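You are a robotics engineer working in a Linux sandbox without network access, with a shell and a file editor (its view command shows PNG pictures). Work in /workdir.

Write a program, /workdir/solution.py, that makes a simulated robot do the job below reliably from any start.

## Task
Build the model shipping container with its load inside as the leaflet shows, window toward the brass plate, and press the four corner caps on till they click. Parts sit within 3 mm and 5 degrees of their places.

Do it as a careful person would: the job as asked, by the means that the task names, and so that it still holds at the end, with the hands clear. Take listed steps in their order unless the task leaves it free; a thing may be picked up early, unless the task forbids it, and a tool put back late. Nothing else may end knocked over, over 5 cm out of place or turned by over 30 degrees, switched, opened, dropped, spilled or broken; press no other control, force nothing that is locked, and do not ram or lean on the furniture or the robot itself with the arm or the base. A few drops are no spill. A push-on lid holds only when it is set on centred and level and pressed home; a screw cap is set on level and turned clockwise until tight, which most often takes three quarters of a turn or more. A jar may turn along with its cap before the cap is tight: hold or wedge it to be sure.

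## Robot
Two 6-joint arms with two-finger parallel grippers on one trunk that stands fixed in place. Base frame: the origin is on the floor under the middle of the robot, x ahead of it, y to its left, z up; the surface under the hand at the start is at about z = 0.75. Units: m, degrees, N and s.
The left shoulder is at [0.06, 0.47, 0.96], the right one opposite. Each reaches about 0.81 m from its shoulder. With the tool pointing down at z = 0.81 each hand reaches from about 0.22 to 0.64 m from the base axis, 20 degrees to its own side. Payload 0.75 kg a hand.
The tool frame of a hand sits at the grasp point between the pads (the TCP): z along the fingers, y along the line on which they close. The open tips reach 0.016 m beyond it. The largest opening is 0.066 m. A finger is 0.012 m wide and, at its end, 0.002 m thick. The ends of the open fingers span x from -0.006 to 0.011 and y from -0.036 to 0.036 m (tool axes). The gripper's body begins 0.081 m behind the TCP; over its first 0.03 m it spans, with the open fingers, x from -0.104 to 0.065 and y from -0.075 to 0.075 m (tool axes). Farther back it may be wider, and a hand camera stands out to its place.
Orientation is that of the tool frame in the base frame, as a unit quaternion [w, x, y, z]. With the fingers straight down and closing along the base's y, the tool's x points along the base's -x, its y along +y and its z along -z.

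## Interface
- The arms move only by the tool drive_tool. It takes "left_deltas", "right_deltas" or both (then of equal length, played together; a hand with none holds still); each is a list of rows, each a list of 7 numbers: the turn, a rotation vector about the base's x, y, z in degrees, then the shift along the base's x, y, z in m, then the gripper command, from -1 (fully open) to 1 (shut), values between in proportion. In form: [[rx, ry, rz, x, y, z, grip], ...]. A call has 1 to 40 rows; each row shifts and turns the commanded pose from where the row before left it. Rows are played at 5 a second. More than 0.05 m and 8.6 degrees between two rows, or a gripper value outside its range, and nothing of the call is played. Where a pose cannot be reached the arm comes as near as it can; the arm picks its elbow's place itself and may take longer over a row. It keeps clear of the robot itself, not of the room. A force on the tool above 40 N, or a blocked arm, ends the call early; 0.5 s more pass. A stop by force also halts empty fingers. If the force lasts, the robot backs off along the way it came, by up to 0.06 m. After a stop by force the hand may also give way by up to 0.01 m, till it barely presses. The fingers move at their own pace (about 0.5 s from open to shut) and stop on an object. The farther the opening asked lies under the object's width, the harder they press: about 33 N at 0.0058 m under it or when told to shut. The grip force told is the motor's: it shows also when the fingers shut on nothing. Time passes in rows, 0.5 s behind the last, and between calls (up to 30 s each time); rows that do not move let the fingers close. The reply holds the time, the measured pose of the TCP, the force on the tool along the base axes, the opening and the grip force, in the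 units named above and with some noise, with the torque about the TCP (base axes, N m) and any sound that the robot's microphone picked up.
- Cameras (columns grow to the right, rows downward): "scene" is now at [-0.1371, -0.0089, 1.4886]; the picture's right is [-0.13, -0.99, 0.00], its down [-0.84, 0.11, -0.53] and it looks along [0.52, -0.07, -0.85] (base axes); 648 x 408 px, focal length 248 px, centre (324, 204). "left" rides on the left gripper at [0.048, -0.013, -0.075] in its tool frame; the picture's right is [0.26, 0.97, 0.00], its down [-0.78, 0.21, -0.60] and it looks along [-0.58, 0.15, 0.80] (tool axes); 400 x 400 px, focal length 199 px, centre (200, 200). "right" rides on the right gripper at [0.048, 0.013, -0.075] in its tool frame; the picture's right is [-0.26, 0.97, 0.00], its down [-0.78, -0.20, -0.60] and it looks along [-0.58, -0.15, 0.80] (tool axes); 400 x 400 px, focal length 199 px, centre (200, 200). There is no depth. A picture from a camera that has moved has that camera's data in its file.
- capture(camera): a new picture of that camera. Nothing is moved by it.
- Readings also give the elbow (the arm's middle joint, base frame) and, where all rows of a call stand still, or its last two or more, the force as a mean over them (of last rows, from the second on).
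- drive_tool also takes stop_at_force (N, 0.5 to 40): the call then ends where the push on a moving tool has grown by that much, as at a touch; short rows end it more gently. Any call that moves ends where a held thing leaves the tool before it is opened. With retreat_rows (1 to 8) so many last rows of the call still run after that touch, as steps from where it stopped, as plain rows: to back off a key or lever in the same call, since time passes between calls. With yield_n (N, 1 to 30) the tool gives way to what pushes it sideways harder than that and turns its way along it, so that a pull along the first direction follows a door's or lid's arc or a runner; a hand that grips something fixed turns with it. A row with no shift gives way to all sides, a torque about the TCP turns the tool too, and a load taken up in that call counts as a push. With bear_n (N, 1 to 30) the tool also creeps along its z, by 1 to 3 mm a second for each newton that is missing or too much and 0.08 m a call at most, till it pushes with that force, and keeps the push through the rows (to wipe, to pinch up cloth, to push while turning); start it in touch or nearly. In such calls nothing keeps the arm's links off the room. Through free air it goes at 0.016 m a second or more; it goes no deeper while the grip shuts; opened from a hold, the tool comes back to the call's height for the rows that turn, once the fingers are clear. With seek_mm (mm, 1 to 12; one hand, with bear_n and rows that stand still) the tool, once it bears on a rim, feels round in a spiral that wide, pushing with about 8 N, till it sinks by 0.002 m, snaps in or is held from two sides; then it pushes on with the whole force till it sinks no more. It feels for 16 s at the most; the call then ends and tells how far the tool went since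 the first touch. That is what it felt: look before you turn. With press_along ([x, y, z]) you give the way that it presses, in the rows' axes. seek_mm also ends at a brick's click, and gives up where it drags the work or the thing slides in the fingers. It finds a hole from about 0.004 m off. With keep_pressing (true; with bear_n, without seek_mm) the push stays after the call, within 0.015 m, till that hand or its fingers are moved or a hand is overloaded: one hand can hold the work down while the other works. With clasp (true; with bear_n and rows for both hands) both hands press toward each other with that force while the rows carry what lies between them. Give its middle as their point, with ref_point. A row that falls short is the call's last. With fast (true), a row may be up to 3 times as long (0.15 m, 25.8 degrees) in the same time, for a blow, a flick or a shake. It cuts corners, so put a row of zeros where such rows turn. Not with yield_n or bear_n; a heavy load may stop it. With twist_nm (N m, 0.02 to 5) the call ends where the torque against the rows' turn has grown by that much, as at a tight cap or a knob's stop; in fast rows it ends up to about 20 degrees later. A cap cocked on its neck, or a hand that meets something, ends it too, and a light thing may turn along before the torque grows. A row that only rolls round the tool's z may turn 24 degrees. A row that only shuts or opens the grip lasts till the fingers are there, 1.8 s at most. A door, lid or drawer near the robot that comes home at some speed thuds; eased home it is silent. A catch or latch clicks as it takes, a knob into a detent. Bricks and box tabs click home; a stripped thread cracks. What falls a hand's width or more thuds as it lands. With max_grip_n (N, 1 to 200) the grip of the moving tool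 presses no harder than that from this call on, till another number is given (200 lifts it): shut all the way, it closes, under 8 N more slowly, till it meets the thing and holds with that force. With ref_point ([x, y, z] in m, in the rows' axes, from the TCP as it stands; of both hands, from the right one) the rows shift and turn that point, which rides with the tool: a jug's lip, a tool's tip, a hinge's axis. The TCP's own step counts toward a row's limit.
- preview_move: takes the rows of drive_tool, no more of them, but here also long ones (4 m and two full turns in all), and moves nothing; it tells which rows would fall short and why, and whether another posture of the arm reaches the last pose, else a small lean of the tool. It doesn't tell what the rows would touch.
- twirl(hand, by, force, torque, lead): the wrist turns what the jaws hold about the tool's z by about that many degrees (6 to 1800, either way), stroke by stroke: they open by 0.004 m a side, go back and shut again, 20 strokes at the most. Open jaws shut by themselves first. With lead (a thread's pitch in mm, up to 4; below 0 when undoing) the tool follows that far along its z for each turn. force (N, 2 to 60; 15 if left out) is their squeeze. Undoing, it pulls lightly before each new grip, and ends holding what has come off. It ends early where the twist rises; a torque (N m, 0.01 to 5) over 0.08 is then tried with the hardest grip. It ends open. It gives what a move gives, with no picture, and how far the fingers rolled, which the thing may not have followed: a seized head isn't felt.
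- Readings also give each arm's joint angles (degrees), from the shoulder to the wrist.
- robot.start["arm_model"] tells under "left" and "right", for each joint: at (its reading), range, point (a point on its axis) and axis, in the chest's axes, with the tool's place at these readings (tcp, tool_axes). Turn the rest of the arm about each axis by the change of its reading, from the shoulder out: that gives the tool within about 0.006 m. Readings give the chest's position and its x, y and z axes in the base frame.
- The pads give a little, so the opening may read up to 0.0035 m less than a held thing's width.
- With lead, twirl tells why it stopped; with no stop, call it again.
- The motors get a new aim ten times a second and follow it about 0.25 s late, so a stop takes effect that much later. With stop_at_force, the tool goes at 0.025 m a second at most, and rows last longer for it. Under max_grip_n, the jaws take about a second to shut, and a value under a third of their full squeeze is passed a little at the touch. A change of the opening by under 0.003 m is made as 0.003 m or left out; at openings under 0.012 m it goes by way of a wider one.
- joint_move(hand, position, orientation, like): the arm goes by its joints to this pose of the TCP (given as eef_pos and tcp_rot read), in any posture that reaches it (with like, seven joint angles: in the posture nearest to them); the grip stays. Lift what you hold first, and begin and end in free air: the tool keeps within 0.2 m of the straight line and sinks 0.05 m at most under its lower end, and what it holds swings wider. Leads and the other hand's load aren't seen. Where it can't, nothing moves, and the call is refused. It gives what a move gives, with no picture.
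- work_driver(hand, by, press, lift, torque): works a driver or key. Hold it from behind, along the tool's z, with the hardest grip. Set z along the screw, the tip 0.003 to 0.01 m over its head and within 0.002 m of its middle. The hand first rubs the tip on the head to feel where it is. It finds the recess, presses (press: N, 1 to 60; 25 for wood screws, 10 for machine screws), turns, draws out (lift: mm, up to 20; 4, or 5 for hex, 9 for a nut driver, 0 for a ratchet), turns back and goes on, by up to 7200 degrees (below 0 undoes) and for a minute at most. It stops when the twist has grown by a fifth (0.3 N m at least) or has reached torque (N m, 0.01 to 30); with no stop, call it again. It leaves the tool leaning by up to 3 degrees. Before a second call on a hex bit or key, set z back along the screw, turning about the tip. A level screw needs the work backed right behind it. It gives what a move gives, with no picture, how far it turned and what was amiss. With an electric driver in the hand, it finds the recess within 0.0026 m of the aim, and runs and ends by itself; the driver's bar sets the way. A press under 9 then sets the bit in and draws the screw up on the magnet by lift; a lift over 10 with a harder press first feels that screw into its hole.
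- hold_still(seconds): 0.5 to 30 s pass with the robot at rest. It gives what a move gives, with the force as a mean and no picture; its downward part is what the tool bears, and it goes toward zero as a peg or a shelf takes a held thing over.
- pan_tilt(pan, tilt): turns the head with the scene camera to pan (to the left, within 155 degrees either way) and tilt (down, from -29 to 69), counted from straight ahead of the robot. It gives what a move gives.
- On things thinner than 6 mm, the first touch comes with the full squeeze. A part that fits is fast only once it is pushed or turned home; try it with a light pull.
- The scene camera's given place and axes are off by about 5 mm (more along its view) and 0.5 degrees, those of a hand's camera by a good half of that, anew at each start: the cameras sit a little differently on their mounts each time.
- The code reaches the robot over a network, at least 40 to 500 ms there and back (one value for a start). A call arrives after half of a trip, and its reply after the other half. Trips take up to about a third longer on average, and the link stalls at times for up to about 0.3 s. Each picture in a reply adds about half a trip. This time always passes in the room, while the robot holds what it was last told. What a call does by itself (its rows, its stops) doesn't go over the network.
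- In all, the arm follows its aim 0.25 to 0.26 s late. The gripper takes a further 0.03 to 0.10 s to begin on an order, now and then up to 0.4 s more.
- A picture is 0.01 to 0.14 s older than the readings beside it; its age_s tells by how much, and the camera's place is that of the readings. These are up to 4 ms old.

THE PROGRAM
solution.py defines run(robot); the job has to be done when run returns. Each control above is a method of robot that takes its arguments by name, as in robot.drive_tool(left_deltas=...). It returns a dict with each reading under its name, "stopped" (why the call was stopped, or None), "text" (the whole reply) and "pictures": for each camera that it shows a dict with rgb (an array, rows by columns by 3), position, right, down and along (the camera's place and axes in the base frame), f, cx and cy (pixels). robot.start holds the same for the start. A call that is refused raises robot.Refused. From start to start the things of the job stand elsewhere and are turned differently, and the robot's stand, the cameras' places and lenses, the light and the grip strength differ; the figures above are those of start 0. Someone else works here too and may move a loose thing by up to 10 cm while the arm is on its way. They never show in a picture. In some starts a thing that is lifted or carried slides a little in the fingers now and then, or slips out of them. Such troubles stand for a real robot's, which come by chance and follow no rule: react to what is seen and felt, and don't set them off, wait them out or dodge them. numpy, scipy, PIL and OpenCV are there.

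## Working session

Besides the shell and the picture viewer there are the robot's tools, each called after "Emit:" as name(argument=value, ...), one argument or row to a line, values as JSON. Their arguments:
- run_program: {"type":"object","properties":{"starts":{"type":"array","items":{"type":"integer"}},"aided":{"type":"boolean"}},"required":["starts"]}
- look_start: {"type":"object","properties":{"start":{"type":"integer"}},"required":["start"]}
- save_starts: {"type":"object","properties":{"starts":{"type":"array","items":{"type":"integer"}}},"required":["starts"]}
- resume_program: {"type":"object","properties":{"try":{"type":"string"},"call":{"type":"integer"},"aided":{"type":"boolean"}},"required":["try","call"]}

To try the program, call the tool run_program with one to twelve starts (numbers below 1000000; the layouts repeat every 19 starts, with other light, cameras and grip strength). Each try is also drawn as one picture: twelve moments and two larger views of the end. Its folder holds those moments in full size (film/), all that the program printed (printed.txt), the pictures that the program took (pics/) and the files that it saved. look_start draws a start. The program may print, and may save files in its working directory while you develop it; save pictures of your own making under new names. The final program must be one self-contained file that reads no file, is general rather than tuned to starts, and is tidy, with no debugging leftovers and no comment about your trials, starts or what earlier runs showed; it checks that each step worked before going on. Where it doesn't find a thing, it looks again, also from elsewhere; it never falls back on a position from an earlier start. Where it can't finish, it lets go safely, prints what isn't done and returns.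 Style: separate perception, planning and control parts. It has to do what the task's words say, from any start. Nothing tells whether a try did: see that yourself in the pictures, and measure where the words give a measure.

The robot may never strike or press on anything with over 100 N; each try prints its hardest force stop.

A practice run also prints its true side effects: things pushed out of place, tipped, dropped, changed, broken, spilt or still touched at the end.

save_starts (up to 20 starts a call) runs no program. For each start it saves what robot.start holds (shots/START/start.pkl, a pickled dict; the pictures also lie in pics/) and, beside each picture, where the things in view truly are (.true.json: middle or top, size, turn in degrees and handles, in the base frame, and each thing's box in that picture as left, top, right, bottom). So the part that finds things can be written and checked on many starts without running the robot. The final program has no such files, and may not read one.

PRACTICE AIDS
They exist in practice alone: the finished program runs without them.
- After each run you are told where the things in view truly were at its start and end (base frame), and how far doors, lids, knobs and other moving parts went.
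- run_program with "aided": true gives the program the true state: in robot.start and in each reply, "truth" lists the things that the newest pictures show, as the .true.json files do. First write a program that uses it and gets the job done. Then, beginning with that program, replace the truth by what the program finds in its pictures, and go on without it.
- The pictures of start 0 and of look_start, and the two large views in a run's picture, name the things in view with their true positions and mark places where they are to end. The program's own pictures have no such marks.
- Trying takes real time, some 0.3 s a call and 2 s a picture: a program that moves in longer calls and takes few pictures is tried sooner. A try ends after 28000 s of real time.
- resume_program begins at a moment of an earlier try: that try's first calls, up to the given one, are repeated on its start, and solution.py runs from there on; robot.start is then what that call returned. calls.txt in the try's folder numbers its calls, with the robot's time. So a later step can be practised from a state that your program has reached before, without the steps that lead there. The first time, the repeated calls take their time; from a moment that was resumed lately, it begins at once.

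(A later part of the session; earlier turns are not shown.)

```bash
cd /workdir && cat src/55*.py src/60*.py src/65*.py
```

```text
# ======================================================================================
# Perception: searching pictures for the pose of a thing
# ======================================================================================

RANDOM = np.random.default_rng(1)


def judge(picture, kind, poses, blur, count):
    """For each pose, sums of evidence and of weight: edges, colour inside, colour just outside."""
    marks, outline_only = kind.sketches[count]
    points, tangents, first, second = np.float32(marks).transpose(1, 0, 2)
    views = np.float32(inverse(picture.pose) @ poses)
    turns, shifts = views[:, :3, :3].transpose(1, 0, 2).reshape(-1, 3), views[:, :3, 3].T[..., None]
    eyes = -np.einsum("nij,ni->nj", views[:, :3, :3], views[:, :3, 3])
    width, height = picture.size

    def land(local):
        x, y, z = (turns @ np.float32(local).T).reshape(3, len(poses), -1) + shifts
        near = 1 / np.maximum(z, 0.01)
        x, y = x * near, y * near
        column = (x * picture.focal + float(picture.centre[0] + 0.5)).clip(0, width - 1).astype(np.int32)
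        row = (y * picture.focal + float(picture.centre[1] + 0.5)).clip(0, height - 1).astype(np.int32)
        index = row * int(width) + column
        return x, y, near, index, picture.free.take(index) * (z > 0.02)

    fronts = [eyes @ normals.T > (points * normals).sum(1) for normals in (first, second)]
    outline = fronts[0] ^ fronts[1]
    x, y, near, index, free = land(points)
    dx, dy, dz = (turns @ tangents.T).reshape(3, len(poses), -1)
    dx, dy = dx - x * dz, dy - y * dz
    length = np.sqrt(dx * dx + dy * dy) + 1e-6
    weight = (outline | (fronts[0] & ~outline_only)) * free * near
    field = picture.ridges(blur).reshape(-1, 2).take(index, 0).astype(np.float32)
    sums = [(weight * (field[..., 0] * (dx * dx - dy * dy) + 2 * field[..., 1] * dx * dy) / length).sum(1) / count,
            (weight * length).sum(1) / count]
    colour = picture.colour(kind.colour)
    for local, chosen in ((kind.filling, 1), (points[::2] + 3 * MM * (first + second)[::2], outline[:, ::2])):
        _, _, near, index, free = land(local)
        weight = chosen * free * near / len(local)
        sums += [(weight * colour.take(index)).sum(1), weight.sum(1)]
    return np.array(sums)


def merit(pictures, kind, poses, blur, count=60):
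    """How well each pose of a thing explains the pictures."""
    sums, middles = np.zeros((6, len(poses))), poses[:, :3] @ np.r_[kind.shape.middle, 1]
    for picture in pictures:
        shown = np.flatnonzero(picture.covers(middles, kind.shape.radius))
        for first in range(0, len(shown), 1500):
            chosen = shown[first:first + 1500]
            sums[:, chosen] += judge(picture, kind, poses[chosen], blur, count)
    edges, inside, outside = sums[::2] / 100 / (sums[1::2] + [[0.4], [0.6], [0.2]])
    return edges + 0.5 * inside - (0 if kind is PALLET else 0.35) * outside


def nudged(start, twists):
    steps = np.tile(np.eye(4), (len(twists), 1, 1))
    steps[:, :3, :3], steps[:, :3, 3] = Rotation.from_rotvec(twists[:, :3]).as_matrix(), twists[:, 3:]
    return start @ steps


def anneal(pictures, kind, start, root, blur, count):
    """The best pose near the start and its merit; root @ root.T is the covariance of the twist to it.

    The steps are measured in pixels and shrink together with the blur of the edges.
    """
    points = kind.sketches[60][0][:, 0]
    probes = nudged(start, np.vstack([np.zeros(6), 0.01 * root.T]))
    moves = []
    for picture in pictures:
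        pixels = np.array([picture.project(apply(probe, points)) for probe in probes])
        shown = picture.lookup(picture.free, apply(start, points))[1] > 0
        moves.append((pixels[1:, shown] - pixels[0, shown]).reshape(6, -1) / 0.01)
    moves = np.hstack(moves)
    squares, directions = np.linalg.eigh(moves @ moves.T / max(moves.shape[1], 1))
    best, steps = np.zeros((1, 6)), np.eye(6)
    levels = [level for level in (6, 4, 2.5) if level <= blur] + [1.6, 1.6, 1, 1, 1]
    for number, level in enumerate(levels):
        noise = RANDOM.standard_normal((count * (1 if number else 3), 6)) @ steps.T
        tries = np.vstack([best, best[np.arange(len(noise)) % len(best)] + noise])
        merits = merit(pictures, kind, nudged(start, tries @ root.T), level, 60 if level > 3 else 200)
        order = np.argsort(0.003 * (tries ** 2).sum(1) - merits)
        best, left = tries[order[:max(3, count // (10 + 3 * number))]], len(levels) - number
        steps = directions / np.sqrt(4 + squares.clip(0) / (level * min(0.5, 0.1 * left)) ** 2)
    return nudge(start, root @ best[0]), merits[order[0]]


def root_of(cov):
    values, vectors = np.linalg.eigh(cov)
    return vectors * np.sqrt(values.clip(0))


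def about_middle(kind, sigmas):
    """A root of the covariance for turns about a thing's middle rather than its origin."""
    return adjoint(pose(kind.shape.middle)) @ np.diag(sigmas)


# How far a held thing may creep or slide, as twists about the middle of the pads.
CREEP = np.array([0.3 * DEG, 1 * DEG, 0.3 * DEG, 0.6 * MM, 0.2 * MM, 0.6 * MM])
SLIDE = np.array([0.5 * DEG, 10 * DEG, 0.5 * DEG, 4 * MM, 0.2 * MM, 4 * MM])


def share_fitting(traces):
    """The share of the traces' points that lie on edges of their pictures, and how many points there are."""
    fits, sizes = np.array([(0, 3)] + [(trace.fit, len(trace.points)) for trace in traces if trace]).T
    return fits @ sizes / sizes.sum(), sizes.sum()


class Sight:
    """Brings pictures into the belief."""

    GOOD, CLEAR = 0.45, 0.62

    def __init__(self, belief):
        self.belief, self.whites, self.bar = belief, {}, self.GOOD

    @contextlib.contextmanager
    def being_strict(self):
        self.bar = self.CLEAR
        yield
        self.bar = self.GOOD

    def picture(self, data, hand=None):
        if hand:
            camera = hand.camera
        else:
            camera = self.belief.enter(Frame(None, camera_pose(data)), spread(0.6, 0.6, 5, 8))
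        picture = Picture(data, camera, hand)
        tints = self.whites.setdefault(hand, [])
        if len(tints) < 5 and picture.table_tint() is not None:
            tints.append(picture.table_tint())
        picture.white = np.median(tints, 0) if tints else np.array([-0.05, -0.15, -0.5])
        return picture

    def place(self, picture):
        """Brings the pose of an earlier picture up to date with what is known of the arm."""
        hand = picture.hand
        picture.mask_fingers()
        picture.pose = hand.parent.pose_at(picture.joints) @ hand.camera.local if hand else picture.camera.pose

    def refine(self, thing, pictures):
        """Fits one thing to these pictures. Gives the share of its visible edges that they show."""
        return share_fitting([self.observe(picture, [thing]).get(thing) for picture in pictures])[0]

    def traces(self, picture, things):
        picture.pose = picture.camera.pose
        near = [thing for thing in things if picture.covers(thing.middle[None], thing.shape.radius)[0]]
        bodies = self.belief.bodies(picture.hand)
        traces = [Trace(picture, thing, bodies) for thing in near]
        traces = [trace for trace in traces if len(trace.points) >= 6]
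        if traces:
            mark_crowded(traces)
        return traces

    def blur_of(self, trace):
        """By how many pixels the trace may be off."""
        doubt = self.belief.doubt(trace.thing, trace.picture.camera)
        return np.sqrt(np.percentile(((trace.rows @ doubt) * trace.rows).sum(1), 85))

    def absorb(self, picture, things, hints=()):
        """Updates the belief by those of the things that fit the picture. Gives the traces of all."""
        belief, traces = self.belief, []
        saved = belief.save()

        def measure(step):
            picture.pose = picture.camera.pose
            if step == 0:
                traces[:] = self.traces(picture, things)
            return [trace.measure((3.0, 2.5, 2.0, 1.5, 1.5)[step]) for trace in traces]

        belief.update(picture.camera, measure, 5, hints)
        picture.pose = picture.camera.pose
        poor = [trace for trace in traces if trace.fit < self.bar]
        if poor or not traces:
            belief.restore(saved)
            rest = [trace.thing for trace in traces if trace not in poor]
            return poor + (self.absorb(picture, rest, [hint for hint in hints if hint[0] in rest]) if rest else [])
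        return traces

    def seek(self, trace):
        """Searches as far around a thing as it is in doubt, then absorbs it."""
        thing, picture, blur = trace.thing, trace.picture, self.blur_of(trace)
        root = root_of(self.belief.doubt(thing, picture.camera))
        place, _ = anneal([picture], thing.kind, thing.pose, 1.2 * root, blur / 1.5, 150 if blur < 6 else 500)
        return self.absorb(picture, [thing], [(thing, twist_between(thing.pose, place))])

    def follow(self, thing, pictures, pads):
        """Absorbs pictures of a held thing, after trying whether they fit better if it has slid on the pads."""
        belief, outcomes = self.belief, []
        slide, saved = adjoint(inverse(thing.pose) @ pads) * SLIDE, belief.save()
        doubt = belief.doubt(thing, thing.parent) + slide @ slide.T
        for slid in False, True:
            if slid:
                place = anneal(pictures, thing.kind, thing.pose, root_of(doubt), 6, 400)[0]
                belief.put(thing, thing.parent, place, np.zeros(6))
                belief.loosen(thing, 1.5 * CREEP, pads)
            fit = self.refine(thing, pictures)
            worth = fit + merit(pictures, thing.kind, thing.pose[None], 1.6, 200)[0]
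            outcomes.append((worth - slid * 0.2 / len(pictures), fit, belief.save()))
            belief.restore(saved)
        note("follow", thing.kind.name, len(pictures), *[np.array(outcome[:2]) for outcome in outcomes])
        belief.restore(max(outcomes, key=lambda outcome: outcome[0])[2])

    def observe(self, picture, things=None):
        """Absorbs a picture. Gives the trace of each thing that should show in it."""
        hand, done = picture.hand, {}
        picture.mask_fingers()
        if hand:
            now = hand.parent.joints, hand.opening
            self.belief.read(hand, picture.joints, picture.opening)
        left = list(self.belief.things if things is None else things)
        while left:
            traces = self.traces(picture, left)
            sure = [trace.thing for trace in traces if self.blur_of(trace) < 1.5]
            if not traces:
                break
            largest = max(traces, key=lambda trace: len(trace.points) * trace.thing.shape.radius)
            taken = sure if largest.thing in sure else [largest.thing]
            done.update({trace.thing: trace for trace in
                         (self.absorb(picture, sure) if largest.thing in sure else self.seek(largest))})
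            left = [trace.thing for trace in traces if trace.thing not in taken]
        picture.pose = picture.camera.pose
        if hand:
            self.belief.read(hand, *now)
        return done


def camera_pose(data):
    axes = np.array([data["right"], data["down"], data["along"]], float).T
    return pose(data["position"], Rotation.from_matrix(axes).as_matrix())


# ======================================================================================
# Perception: finding the things
# ======================================================================================

def flat_poses(spots, yaws):
    """Level poses at each of the spots with each of the yaws."""
    poses = np.tile(np.eye(4), (len(spots), len(yaws), 1, 1))
    poses[:, :, :3, :3], poses[:, :, :3, 3] = about(2, np.asarray(yaws, float)), np.asarray(spots)[:, None]
    return poses.reshape(-1, 4, 4)


def ground(belief, points, skip=None):
    """The height of what lies under each point: the table, a board, the plinth or a broad part."""
    heights = np.full(len(points), TABLE)
    for thing in belief.things:
        if thing.kind in (BOARD, PLINTH, PALLET, BIN, ROOF) and thing is not skip and thing.pose[2, 2] > 0.995:
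            local = apply(inverse(thing.pose), points)[:, :2]
            for low, high in [] if isinstance(thing.parent, Hand) else thing.solid.boxes:
                if (high - low)[:2].max() > 10 * MM:
                    under = ((local >= low[:2]) & (local <= high[:2])).all(1)
                    heights = np.maximum(heights, under * (thing.pose[2, 3] + high[2]))
    return heights


def overlap(kind, place, other):
    """Which share of a thing at that place would lie inside the other thing."""
    distances = other.solid.distance(apply(inverse(other.pose) @ place, kind.bulk))
    return np.mean(distances < (other.kind in PARTS) * 1.5 * MM)


class Finder:
    """Searches whole pictures for things that are not yet known."""

    AREA = np.mgrid[0.16:0.72:0.005, -0.7:0.66:0.005, TABLE:TABLE + 1].reshape(3, -1).T
    FAINT = 1.1

    def __init__(self, sight):
        self.sight, self.belief, self.seats = sight, sight.belief, []

    def area(self, spots=None, radius=0.0):
        """The points of the table, or those within the radius of one of the spots."""
        area = self.AREA[self.belief.table_room(self.AREA) > -5 * MM]
        return area if spots is None else area[cKDTree(spots[:, :2]).query(area[:, :2])[0] < radius]

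    def votes(self, pictures, colour, points, radius):
        """How much the pictures show that colour at each point, where no known thing explains it."""
        total, weights = np.zeros(len(points)), np.full(len(points), 0.3)
        for picture in pictures:
            shown = np.flatnonzero(picture.covers(points, 0))
            values, seen = picture.lookup(picture.colour(colour), points[shown])
            claimed = np.zeros_like(picture.free)
            for thing in self.belief.things:
                if thing.kind in PARTS and picture.covers(thing.middle[None], radius)[0]:
                    outline = cv2.convexHull(np.int32(picture.project(apply(thing.pose, thing.shape.corners))))
                    cv2.fillConvexPoly(claimed, outline.clip(-9000, 9000), 1)
            weight = seen * (1 - picture.lookup(claimed, points[shown])[0])
            weight = weight / norm(points[shown] - picture.pose[:3, 3], 1)
            total[shown] += weight * values / 100
            weights[shown] += weight
        return total / weights

    def outline_table(self, pictures):
        """Takes the table to be the hull of the largest pale patch at its height."""
        rows = len(np.unique(self.AREA[:, 0]))
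        pale = np.uint8(self.votes(pictures, "table", self.AREA, 0) > 0.55).reshape(rows, -1)
        labels = cv2.connectedComponents(cv2.morphologyEx(pale, cv2.MORPH_OPEN, np.ones((3, 3))))[1].ravel()
        if labels.any():
            patch = self.AREA[labels == np.bincount(labels)[1:].argmax() + 1]
            boards = [apply(board.pose, BOARD.shape.corners) for board in self.belief.all(BOARD)]
            self.belief.table_sides = ConvexHull(np.vstack([patch] + boards)[:, :2]).equations

    def plinth(self, picture):
        """The likeliest pose of the plinth in a picture, but for a half turn."""
        spots = np.mgrid[0.26:0.7:0.008, -0.34:0.29:0.008, TABLE:TABLE + 1].reshape(3, -1).T
        poses, blur = flat_poses(spots, np.arange(0, 180, 6) * DEG), 6 if picture.hand else 2.5
        merits, tries = merit([picture], PLINTH, poses, blur), []
        for _ in range(4):
            start = poses[merits.argmax()]
            tries.append(anneal([picture], PLINTH, start, np.diag(spread(0, 3, 5, 0)), blur, 100))
            merits[norm(poses[:, :3, 3] - start[:3, 3], 1) < 15 * MM] = -1
        note("plinth", *[np.r_[worth, place[:2, 3], yaw_of(place) / DEG] for place, worth in tries])
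        return max(tries, key=lambda item: item[1])[0]

    def wood_middle(self, scene, centre, side):
        """The middle of the wood that shows on one side of the centre."""
        ahead, aside, _ = (self.AREA - centre).T
        points = self.AREA[(np.abs(ahead) < 0.2) & (0.08 < aside * side) & (aside * side < 0.5)]
        weights = self.votes([scene], "wood", points, 0) ** 2 + 1e-3
        return weights @ points / weights.sum()

    def hints(self, scene, kind, count):
        """A few spots, well apart, where a picture of the whole table shows the colour of that kind."""
        spots, found = self.area(), []
        spots[:, 2] = ground(self.belief, spots) + min(kind.width, kind.height) / 2
        votes = self.votes([scene], kind.colour, spots, kind.shape.radius)
        while len(found) < count and votes.max() > 0.3:
            found.append(spots[votes.argmax()])
            votes[norm(spots - found[-1], 1) < 80 * MM] = 0
        return np.array(found)

    def guesses(self, pictures, kind, stance, area, count):
        """The likeliest poses in that stance within the area, well apart from each other."""
        radius, found = kind.shape.radius, []
        spots = np.c_[area[:, :2], ground(self.belief, area)]
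        if kind is BOARD or kind in WALLS:
            spots[:, 2] = TABLE if kind is BOARD else RACK_FLOOR
        votes = self.votes(pictures, kind.cue[0], spots + apply(stance, Z * kind.cue[1]), radius)
        period = 2 * np.pi / kind.folds if kind.folds else 1e-3
        period = period if stance[2, 2] ** 2 > 0.5 else np.pi if kind.reversible or kind is CAP else 2 * np.pi
        yaws = np.linspace(0, period, int(period * min(radius, 0.12) / (7 * MM)) + 1, endpoint=False)
        poses = flat_poses(spots[votes > np.clip(0.7 * votes.max(initial=0), 0.05, 0.45)], yaws) @ stance
        merits = merit(pictures, kind, poses, 6 if kind is BOARD else 2.5)
        middles = poses[:, :3] @ np.r_[kind.shape.middle, 1]
        while len(found) < count and merits.max(initial=0) > 0.2:
            best = merits.argmax()
            clash = any(overlap(kind, poses[best], other) > 0.3 for other in self.belief.things)
            found += [] if clash else [poses[best]]
            merits[norm(middles - middles[best], 1) < (8 * MM if clash else min(0.6 * radius, 20 * MM))] = 0
        return found

    def leanings(self, kind, place):
        """The pose, and one that leans on a board's edge if it lies across one."""
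        middle = apply(place, kind.shape.middle)
        for board in self.belief.all(BOARD):
            local = apply(inverse(board.pose), middle)[:2]
            beyond = np.abs(local) - BOARD.shape.high[:2]
            if -8 * MM < beyond.max() < kind.shape.radius < 50 * MM:
                outward = board.pose[:3, beyond.argmax()] * np.sign(local[beyond.argmax()])
                lifted = np.r_[middle[:2], TABLE + 8 * MM + kind.height / 2]
                return [place, pose(lifted, rot(np.cross(Z, outward) * 21 * DEG)) @ shifted(place, -middle)]
        return [place]

    def best_pictures(self, pictures, kind, place, count):
        points = apply(place, kind.sketches[60][0][:, 0])
        worth = [picture.shows(points).sum() / norm(place[:3, 3] - picture.pose[:3, 3]) for picture in pictures]
        return [pictures[index] for index in np.argsort(worth)[::-1][:count] if worth[index] > 0]

    def candidates(self, pictures, kind, area, count, askew):
        """Poses that fit the pictures, the best first and no two alike, each with its merit."""
        sigmas = spread(0, 2, 6, 0) if kind is BOARD else spread(1, 2, 4, 1) if kind in WALLS else spread(10, 5, 4, 3)
        guesses = [guess for stance in kind.stances for guess in self.guesses(pictures, kind, stance, area, count)]
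        tries, kept = [], []
        for guess in guesses + [seat.place for seat in self.seats if seat.kind is kind and not seat.part]:
            chosen = self.best_pictures(pictures, kind, guess, 8 if kind.shape.radius > 0.1 else 4)
            starts = [(start, sigmas, 50) for start in self.leanings(kind, guess)]
            starts += [(shifted(guess, Z * 5 * MM), spread(22, 15, 5, 6), 200)] * askew
            tries += [anneal(chosen, kind, start, about_middle(kind, doubt), 4, size)[0]
                      for start, doubt, size in starts if chosen]
        merits = merit(pictures, kind, np.array(tries).reshape(-1, 4, 4), 1.6, 200)
        for index in np.argsort(-merits):
            steps = [inverse(place) @ tries[index] for place, _ in kept]
            if not any(norm(apply(step, kind.shape.middle) - kind.shape.middle) < 2.5 * MM and step[2, 2] > 0.99
                       for step in steps):
                kept.append((tries[index], merits[index]))
        return kept

    def enter(self, pictures, kind, place, score):
        """Adds a thing to the belief and fits it to the pictures."""
        thing = self.belief.add(kind, place, spread(0.03, 1, 3, 0.3) if kind is BOARD else spread(2, 2, 1.5, 1.5))
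        thing.worth = score + self.sight.refine(thing, self.best_pictures(pictures, kind, place, 6))
        return thing

    def find(self, pictures, kind, wanted, area, askew=False):
        """Adds up to so many things of that kind to the belief, and gives them; if askew, at any tilt."""
        for picture in pictures:
            self.sight.place(picture)
        rated, found, saved = [], [], self.belief.save()
        for place, score in self.candidates(pictures, kind, area, wanted + (9 if kind is BOARD else 3), askew):
            if len(rated) < 2 * wanted + 4 and self.is_free(kind, place):
                thing = self.enter(pictures, kind, place, score)
                rated.append((thing.worth - 0.08 * (abs(place[2, 2]) < 0.7 or place[2, 2] < 0), place, score))
                self.belief.restore(saved)
        for worth, place, score in sorted(rated, key=lambda item: -item[0]):
            if len(found) < wanted and worth > self.FAINT * (kind is not BOARD) and self.is_free(kind, place):
                found.append(self.enter(pictures, kind, place, score))
                self.settle(found[-1], pictures)
                note("found", kind.name, score, found[-1].worth - score, found[-1].middle, tilt_of(found[-1].pose) / DEG)
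        return found

    def is_free(self, kind, place):
        return all(overlap(kind, place, other) < 0.3 for other in self.belief.things)

    def settle(self, thing, pictures):
        """Tells a thing's top from its bottom, and uses that one which is nearly level must rest flat."""
        kind, upended = thing.kind, pose(Z * thing.kind.height, rot(Y * np.pi))
        if kind is BOARD:
            return
        if thing.pose[2, 2] < 0 if kind.reversible else kind is CAP and self.hole_on_top(thing, pictures):
            self.belief.reframe(thing, upended)
        if not kind.folds and abs(thing.pose[2, 2]) < 0.7:
            self.belief.reframe(thing, turn(Z * np.arctan2(-thing.pose[2, 1], -thing.pose[2, 0])))
        floor = RACK_FLOOR if kind in WALLS else ground(self.belief, thing.middle[None], thing)[0]
        flat = shifted(kind.resting(levelled(thing.pose)), np.r_[thing.middle[:2], floor])
        turned, risen = norm(twist_between(thing.pose, flat)[:3]), abs((thing.pose - flat)[2, 3])
        if turned < (12 if kind is CAP else 6) * DEG and risen < 4 * MM:
            self.belief.pin(thing, flat, spread(1.5 if kind in WALLS else 0.1, 1000, 1000, 0.3))

    @staticmethod
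    def hole_on_top(cap, pictures):
        """Whether the dark spot of a cap's hole shows on the end that is taken for its top."""
        evidence = 0
        ring = np.array([rot(Z * angle)[:, 0] for angle in np.arange(6) * np.pi / 3])
        for picture in pictures:
            eye = apply(inverse(cap.pose), picture.pose[:3, 3])
            sign, end = (1, CAP.height * Z) if eye[2] > 0 else (-1, 0 * Z)
            points = apply(cap.pose, end + np.vstack([0 * Z, ring * MM, ring * 5.5 * MM]))
            reds, seen = picture.lookup(picture.smooth()[..., 0], points)
            if seen.all() and picture.hand:
                evidence += sign * (0.75 - reds[:7].min() / np.median(reds[7:])) * (eye[2] / (eye @ eye)) ** 4
        return evidence > 0

    @staticmethod
    def brass_side(plinth, picture):
        """How strongly a picture says that the brass plate is on the plinth's +y side rather than its -y side."""
        evidence = 0
        for side in -1, 1:
            face = np.array([(x, 66 * side, 6.6) for x in (-30, -15, 0, 15, 30, -115, -100, -85, 85, 100, 115)]) * MM
            sight = apply(inverse(plinth.pose), picture.pose[:3, 3]) - face[2]
            tints, seen = picture.lookup(picture.tints(), apply(plinth.pose, face))
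            pixels = 12 * MM * picture.focal * side * sight[1] / (sight @ sight)
            if pixels > 1.5 and seen[:5].sum() > 2 and seen[5:].sum() > 2:
                yellow = tints[:, 0] - tints[:, 1]
                contrast = np.median(yellow[:5][seen[:5] > 0]) - np.median(yellow[5:][seen[5:] > 0])
                evidence += side * np.clip(contrast - 0.3, -0.3, 0.6) * min(pixels, 5)
        return evidence
```

```bash
cd /workdir && cat src/70*.py src/75*.py
```

```text
# ======================================================================================
# Planning: free space and paths
# ======================================================================================

DOWN = np.diag([-1.0, 1.0, -1.0])
STAND = Fixture(Shape([block(250, 700, 830, 925, -70, 0)]), np.eye(4))
UNSEEN = Fixture(Shape([block(300, 700, 0, 130, 480, 0)]), pose(Z * TABLE))
LEAFLET = Shape([block(60, 220, 0, 250, 280, 0)])


def hand_balls(hand, opening):
    """Balls (middle and radius) that fill the fingers and, with some room to spare, the gripper."""
    side, balls = hand.parent.chain.side, []
    for z in (15, 11, 6, 0, -7, -15, -25, -36, -48, -62):
        low, high, thickness = (np.interp(-z, -FINGER[:, 0], FINGER[:, column]) for column in (1, 2, 3))
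        radius = thickness / 2
        balls += [(x, sign * (opening / 2 / MM + radius), z, radius)
                  for x in np.linspace(low + 0.8 * radius, high - 0.8 * radius, 3) for sign in (-1, 1)]
    balls += [(2, y, -97, 25) for y in np.linspace(-58, 58, 7)]
    balls += [(0, 0, z, 45) for z in (-135, -175, -215)]
    balls += [(55, -15 * side, -84, 19), (45, 0, -105, 24), (-45, 0, -115, 24)]
    balls += [ball for sign in (-1, 1) for ball in ((-80, 8 * sign, -108, 27), (-96, 15 * sign, -93, 13))]
    return np.array(balls) * MM


def load_balls(thing):
    """Balls that fill a held thing's box, in the tool's frame."""
    low, high = thing.shape.low, thing.shape.high
    radius = np.clip((high - low).min() / 2, 6 * MM, 10 * MM)
    axes = [np.linspace(a + min(radius, (b - a) / 2) * 0.7, b - min(radius, (b - a) / 2) * 0.7,
                        int((b - a) / (1.8 * radius)) + 2) for a, b in zip(low, high)]
    points = apply(thing.local, np.array(list(itertools.product(*axes))))
    return np.c_[points, np.full(len(points), radius)]


def strain(joints, slack=0):
    """A cost that grows as joints near their limits or the arm is stretched; infinite beyond the slack."""
    room = (np.minimum(joints - JOINT_RANGE[0], JOINT_RANGE[1] - joints) + slack) / DEG
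    cost = (np.maximum(1 - room / 14, 0) ** 2).sum(-1) + 1.5 * np.maximum(1 - room[..., 2] / 26, 0) ** 2
    return np.where((room > 0).all(-1), cost, np.inf)


class Space:
    """Where a hand can go. A load is carried low; an empty hand keeps above any thing that may have been moved."""

    FAR = 30 * MM
    TALLEST = 135 * MM

    def __init__(self, belief):
        self.belief, self.zones = belief, [STAND]

    def gaps(self, tools, balls, skip=(), hand=None):
        """For each tool pose, how near the balls come to anything, up to FAR; given a hand, to the other arm too."""
        points = np.einsum("nij,bj->nbi", tools[:, :3, :3], balls[:, :3]) + tools[:, None, :3, 3]
        gaps = np.minimum(points[..., 2] - balls[:, 3] - TABLE, self.FAR)
        extent = (norm(balls[:, :3], 1) + balls[:, 3]).max() + self.FAR
        for body in self.belief.bodies(hand) + self.zones:
            if body in skip or (hand and body is self.belief.held(hand)):
                continue
            back, solid = inverse(body.pose), body.solid
            near = np.flatnonzero(norm(apply(back, tools[:, :3, 3]) - solid.middle, 1) < solid.radius + extent)
            local = apply(back, points[near])
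            outside = np.maximum(solid.low - local, local - solid.high).max(2)
            rows, columns = np.nonzero(outside - balls[:, 3] < gaps[near])
            gaps[near[rows], columns] = np.minimum(gaps[near[rows], columns],
                                                   solid.distance(local[rows, columns]) - balls[columns, 3])
        return gaps.min(1)

    def balls(self, hand):
        loads = [load_balls(thing) for thing in self.belief.things if thing.parent is hand]
        return np.vstack([hand_balls(hand, hand.opening)] + loads)

    @staticmethod
    def raised(hand, joints, rise):
        """The joints with the tool so much higher, drawn in toward the shoulder as far as that needs."""
        tool = shifted(hand.pose_at(joints), Z * rise)
        inward = unit((hand.parent.chain.shoulder - tool[:3, 3]) * (1, 1, 0))
        options = hand.joints_for(np.array([shifted(tool, inward * step) for step in np.arange(0, 0.15, 0.005)]))
        return options[np.argmax(options[:, 2] >= min(joints[2], 36 * DEG))]

    def ways(self, hand, goal):
        """Lists of joint angles that lead to the goal: first the lowest and plainest, then some that back off."""
        start, balls = hand.parent.joints, self.balls(hand)
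        ends = np.array([hand.pose_at(joints) for joints in (start, goal)])
        safe = TABLE + self.TALLEST - (ends[:, 2, :3] @ balls[:, :3].T - balls[:, 3]).min()
        far = norm((ends[1] - ends[0])[:2, 3]) > 40 * MM and not self.belief.held(hand)
        lowest = max(ends[:, 2, 3].min(), safe * far)
        levels = np.unique([lowest, *(max(lowest, ends[:, 2, 3].max()) + np.array([0, 25, 50, 80, 120, 160]) * MM)])
        aside = Y * hand.parent.chain.side * 70 * MM
        backs = [[joints] + [hand.joints_for(shifted(end, step)) for step in (-60 * MM * end[:3, 2], aside)]
                 for joints, end in zip((start, goal), ends)]
        for last, first in itertools.product(backs[1], backs[0]):
            for level in levels:
                rises = [(joints, level - hand.pose_at(joints)[2, 3]) for joints in (first, last)]
                lifts = [self.raised(hand, joints, rise) if rise > 5 * MM else joints for joints, rise in rises]
                yield np.array([start, first, *lifts, last, goal])

    def route(self, hand, goal):
        """Joint angles between which the arm can go straight from where it is to the goal."""
        balls, best = self.balls(hand), (-np.inf, None)
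        for stops in self.ways(hand, goal):
            if np.isfinite(strain(stops[norm(stops - stops[0], 1) > 0], 4 * DEG)).all():
                path = np.vstack([np.linspace(a, b, int(np.abs(b - a) @ (50, 50, 40, 20, 20, 10)) + 2)
                                  for a, b in zip(stops, stops[1:])])
                tools = np.array([hand.pose_at(joints) for joints in path])
                gaps = self.gaps(tools, balls, hand=hand)
                gone = np.r_[0, np.cumsum(norm(np.diff(tools[:, :3, 3], axis=0), 1))]
                needed = np.minimum(gaps[0] + 0.15 * gone, gaps[-1] + 0.15 * (gone[-1] - gone)).clip(max=20 * MM)
                best = max(best, ((gaps - needed).min(), stops[1:]), key=lambda item: item[0])
            if best[0] > -2 * MM:
                break
        if best[0] < -12 * MM:
            raise Trouble("the way is not free")
        return best[1]


class Viewer:
    """Chooses where to hold a hand's camera."""

    def __init__(self, space):
        self.space, self.belief = space, space.belief
        tilts = [np.eye(3)] + [rot(rot(Z * angle)[:, 0] * tilt * DEG)
                               for tilt in (20, 38, 55) for angle in np.arange(8) * np.pi / 4]
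        self.turns = np.array([pose(matrix=tilt @ rot(Z * angle) @ DOWN)
                               for tilt in tilts for angle in np.arange(12) * np.pi / 6])

    def choose(self, sample, target, points, distances, earlier=(), facing=None, near=None):
        """The joints that best show the points, with the target at one of the distances ahead of the fingers.

        The sample is a picture of the hand's camera. A view is worth less the more it is like an earlier
        picture, the less it looks along the directions given as facing, and the farther the joints are from
        those given as near, or else from where they are.
        """
        hand = sample.hand
        tools = np.vstack([pose(target) @ self.turns @ pose((0.29 * distance - 26 * MM, 0, -distance))
                           for distance in distances])
        joints = hand.joints_for(tools)
        near, weights = (hand.parent.joints, (1, 1, 1, 0.7, 0.7, 0.5)) if near is None else (near, (0, 0, 0, 2, 0, 3))
        costs = 0.15 * strain(joints) + 0.1 * np.abs(joints - near) @ weights
        apart = (tools - self.belief.other(hand).pose)[:, 1] @ (0, 0, -WRIST_TO_TOOL, 1) * hand.parent.chain.side
        tools, joints, costs = (values[np.isfinite(costs) & (apart > 0.12)] for values in (tools, joints, costs))
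        cameras = tools @ hand.camera.local
        rays = points - cameras[:, None, :3, 3]
        pixels = np.int32(sample.pixels(np.einsum("nji,npj->npi", cameras[:, :3, :3], rays))).clip(0, sample.size - 1)
        lengths = norm(rays, 2)
        worth = shrunk(sample.free, 15)[pixels[..., 1], pixels[..., 0]] * ((0.1 + min(distances)) / lengths).clip(max=1)
        if facing is not None:
            worth = worth * (0.25 + norm(rays @ np.transpose(facing), 2) / lengths)
        for picture in earlier:
            before = points - picture.pose[:3, 3]
            alike = np.exp(((rays * before).sum(2) / lengths / norm(before, 1) - 1) / 0.12)
            worth = worth * (1 - picture.shows(points) * (0.35 + 0.5 * alike))
        order = np.argsort(costs - worth.mean(1) / worth.mean(1).max(initial=1e-6))[:600]
        order = order[self.space.gaps(tools[order], self.space.balls(hand), hand=hand) > 28 * MM][:40]
        if not len(order):
            raise Trouble("there is no place to look from")
        for body in self.belief.bodies(hand):
            back = inverse(body.pose)
            if norm(apply(back, target) - body.shape.middle) < 0.2 + body.shape.radius:
                for index, eye in zip(order, apply(back, cameras[order, :3, 3])):
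                    worth[index] *= ~body.solid.hides(eye, apply(back, points), -1.5 * MM)
        worth = worth[order].mean(1)
        return joints[order[np.argmin(costs[order] - worth / max(worth.max(), 1e-6))]]


# ======================================================================================
# Planning: grips, and how a part gets to its place
# ======================================================================================

class Grip:
    """A way to hold a part: closing along the y of a frame on it, leaning about that axis, more or less deep."""

    def __init__(self, frame, width, lean, shallow):
        matrix = rot(Y * lean) @ DOWN
        self.frame, self.width, self.tool = frame, width, frame @ pose(-matrix @ (PADS + Z * shallow), matrix)
        self.cost = 0.5 * (min(abs(lean), 50 * DEG) / (25 * DEG)) ** 2 + shallow / (4 * MM)


def grips_for(kind, upward=1.0):
    """The grips worth trying on a part whose axis points so much upward: across it, and if it lies, also endwise."""
    heights, leans = [kind.grip_height], np.arange(-42, 43, 7) if upward > 0.7 else np.arange(-174, 181, 6)
    if upward < -0.7:
        heights = [kind.height - kind.grip_height]
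    if upward <= 0.7 and abs(heights[0] - kind.height / 2) > 4 * MM:
        heights.append(kind.height / 2)
    frames = [(pose(Z * height), kind.width) for height in heights]
    if abs(upward) <= 0.7 and kind.height < 52 * MM:
        frames += [(pose(kind.shape.middle, rot(X * sign * np.pi / 2)), kind.height) for sign in (-1, 1)]
    return [Grip(frame, width, lean * DEG, shallow * MM)
            for frame, width in frames for lean in leans for shallow in (0, 2.5)]


class Station:
    """A pose where a part is taken up or put down, and the turns of the part that are all the same there.

    depth: how far the part slides in. play: how far it may be off, along its x and y, and still go in.
    """

    def __init__(self, local, turns, depth=0.0, play=(2 * MM, 0.7 * MM)):
        self.local, self.turns, self.depth, self.play = local, turns, depth, np.array(play)
        self.lift = max(depth, 8 * MM) + 16 * MM

    @property
    def place(self):
        return self.local


class Touch:
    """How a hand meets a part at a station: by which grip, with the part turned how, opened how wide."""

    def __init__(self, hand, grip, turn_about, opening, station):
        self.hand, self.grip, self.turn, self.opening, self.station = hand, grip, turn_about, opening, station

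    def tool(self, place):
        return place @ self.turn @ self.grip.tool


def way_up(tools):
    """The direction nearest to straight up in which open fingers pass along a part."""
    up = Z - tools[..., :3, 1] * tools[..., 2:3, 1]
    return up / norm(up, -1)[..., None].clip(1e-6)


class Planner:
    """Finds grips that suit both ends of a move, by way of free spots if there is none."""

    CLEAR = 40 * MM
    RELAY = 4.0

    def __init__(self, space):
        self.space, self.belief, self.least_gap = space, space.belief, 1 * MM

    def rate(self, hand, grips, station, skip, roughly=False):
        """The cost of each of these equally wide grips at the station, with the best turn and opening for it."""
        tools = station.place @ station.turns[:, None] @ np.array([grip.tool for grip in grips])
        costs = np.where((tools[..., 2, 2] < -0.55) & (np.abs(tools[..., 2, 1]) < 0.6), 0.0, np.inf)
        open_ = np.isfinite(costs)
        tools, lifted = tools[open_], tools[open_]
        lifted[:, 2, 3] += station.lift
        joints = hand.joints_for(tools)
        cost = strain(joints) + strain(hand.joints_for(lifted)) + 0.1 * joints[:, 5] ** 2
        cost += 0.3 * (1 + tools[:, 2, 2]) + 3 * tools[:, 2, 1] ** 2
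        openings = np.minimum(np.maximum(grips[0].width + np.array([14, 6]) * MM, (22 * MM, 14 * MM)), WIDEST)
        wide, left = np.zeros(len(tools), int), np.flatnonzero(np.isfinite(cost))
        steps = np.array([0] if roughly else [0, 0.2, 0.5, 1]) * max(station.lift, self.CLEAR)
        passing = np.repeat(tools[left, None], len(steps), 1)
        passing[..., :3, 3] += way_up(tools[left])[:, None] * steps[:, None]
        extras = []
        for opening in openings[int(roughly or isinstance(station, Seat)):]:
            gaps = self.space.gaps(passing.reshape(-1, 4, 4), hand_balls(hand, opening), skip)
            gaps = gaps.reshape(-1, len(steps)).min(1)
            extras.append(np.where(gaps > self.least_gap, np.maximum(1 - gaps / (5 * MM), 0) * 1.5, np.inf))
        extras = np.array(extras) + np.array([0, 0.7])[:len(extras), None]
        cost[left] += extras.min(0)
        wide[left] = extras.argmin(0) + 2 - len(extras)
        costs[open_], widths = cost, np.zeros(costs.shape)
        widths[open_] = openings[wide]
        return costs.min(0), [Touch(hand, grips[index], station.turns[best], widths[best, index], station)
                              for index, best in enumerate(costs.argmin(0))]

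    def table(self, thing, grips, station, roughly=False):
        """The costs and touches of all grips of both hands at a station."""
        rated = [self.rate(hand, list(alike), station, [thing], roughly) for hand in self.belief.hands.values()
                 for _, alike in itertools.groupby(grips, lambda grip: grip.width)]
        return np.concatenate([costs for costs, _ in rated]), [touch for _, touches in rated for touch in touches]

    def spots(self, thing, handy):
        """Free level spots to put a part down, well apart from each other; if handy, a few near its own arm."""
        area = Finder.AREA[::7].copy()
        area[:, 2] = ground(self.belief, area, thing)
        reach = min(thing.shape.radius, 45 * MM) + 14 * MM
        ring = np.array([rot(Z * angle)[:, 0] * reach for angle in np.arange(8) * np.pi / 4])
        level = np.all([ground(self.belief, area + step, thing) == area[:, 2] for step in ring], 0)
        area = area[level & (self.belief.table_room(area) > reach + 25 * MM) & (area[:, 0] < 0.58)]
        room = np.full(len(area), 0.1)
        for body in self.belief.things + self.belief.fixtures:
            if body is not thing and getattr(body, "kind", None) is not BOARD:
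                room = np.minimum(room, body.solid.distance(apply(inverse(body.pose), area + Z * 8 * MM)))
        chosen, far = [], np.abs(norm((area - Chain(side_of(thing)).shoulder)[:, :2], 1) - 0.38)
        for index in np.argsort(handy * 0.4 * far - room):
            if room[index] > reach and all(norm(area[index] - other) > 0.06 for other in chosen):
                chosen.append(area[index])
        return chosen[:4 if handy else 24]

    def stopovers(self, thing, upward=1.0):
        """Stations on free spots, each with an extra cost. A part that is let go askew rights itself."""
        kind, tipping = thing.kind, np.arctan2(thing.kind.width, thing.kind.height)
        stances, turns, yaws = [(0, 3 * (kind in WALLS))], kind.turns, np.arange(0, 360 / (kind.folds or 360), 22.5)
        if upward <= 0.7:
            shares = np.array([-0.5, -0.25, 0, 0.25, 0.5])
            stances = [(share * tipping, abs(share)) for share in shares] + [(np.pi, 0)] * int(upward < -0.7)
            stances += [(sign * np.pi / 2 + share * (np.pi / 2 - tipping), abs(share))
                        for sign in (-1, 1) for share in (shares if upward < -0.7 else [0])]
            turns, yaws = kind.turns[np.abs(kind.turns[:, 1, 1]) > 0.999], np.arange(0, 180, 30)
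        return [(Station(flat_pose(*spot, yaw * DEG) @ kind.resting(rot(Y * angle)), turns), 3 * extra)
                for spot in self.spots(thing, upward <= 0.7) for yaw in yaws for angle, extra in stances]

    def plan(self, thing, start, goal, variety):
        """The touches at both ends of the next move of a part toward the goal; tighter ones if need be.

        The variety is how much chance adds to the costs, so that a move that failed is not merely repeated.
        """
        try:
            for self.least_gap in 1 * MM, -1 * MM:
                touches = self.next_move(thing, start, goal, variety)
                if touches:
                    return touches
        finally:
            self.least_gap = 1 * MM
        raise Trouble(f"no grip brings the {thing.kind.name} to its place")

    def next_move(self, thing, start, goal, variety):
        grips = grips_for(thing.kind, start.place[2, 2])
        own = np.tile([grip.cost for grip in grips], 2) + RANDOM.uniform(0, variety, 2 * len(grips))
        (first, takes), (last, leaves) = self.table(thing, grips, start), self.table(thing, grips, goal)
        best = np.argmin(first + own + last)
        direct = (first + own + last)[best]
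        worth_a_detour = direct > 1.5 * self.RELAY + variety and np.isfinite(first).any()
        stations, checked = self.stopovers(thing, start.place[2, 2]) if worth_a_detour else [], {}
        costs = np.array([self.table(thing, grips, station, True)[0] + extra for station, extra in stations])
        while stations:
            onward = (costs + own + last).min(1) + self.RELAY
            for _ in range(2):
                onward = np.minimum(onward, (costs + own + (costs + onward[:, None]).min(0)).min(1) + self.RELAY)
            totals = first + own + costs + onward[:, None]
            index, choice = np.unravel_index(totals.argmin(), totals.shape)
            if totals.min() >= direct:
                break
            if index in checked:
                note("plan by a stopover", totals.min(), direct, checked[index][choice].station.place[:3, 2:].T)
                return takes[choice], checked[index][choice]
            exact, checked[index] = self.table(thing, grips, stations[index][0])
            costs[index] = exact + stations[index][1]
        note("plan direct", direct)
        return (takes[best], leaves[best]) if np.isfinite(direct) else None

    def best_turn(self, thing, station):
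        """The turn in which the hand that holds a part best brings it to the station, or None if it cannot."""
        hand = thing.parent
        places = np.array([shifted(station.place, Z * station.lift * share) for share in (0, 0.5, 1)])
        tools = places @ station.turns[:, None] @ inverse(thing.local)
        gaps = self.space.gaps(tools.reshape(-1, 4, 4), hand_balls(hand, hand.opening + 4 * MM), [thing])
        gaps = gaps.reshape(-1, 3).min(1)
        costs = strain(hand.joints_for(tools), 4 * DEG).max(1) + np.maximum(1 - gaps / (2 * MM), 0)
        costs += np.where(gaps > -2 * MM, 2.0 * (np.arange(len(gaps)) > 0), np.inf)
        return station.turns[costs.argmin()] if np.isfinite(costs.min()) else None

    def anywhere(self, thing):
        """Stations to get rid of a held part: upright if that can be, and else the way it hangs in the fingers."""
        yield from [] if thing.kind in WALLS else [station for station, _ in self.stopovers(thing)]
        hanging = thing.kind.resting(DOWN @ thing.local[:3, :3])
        for spot, yaw in itertools.product(self.spots(thing, True), (0, 45, -45)):
            yield Station(flat_pose(*spot, yaw * DEG) @ hanging, thing.kind.turns[:1])
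```

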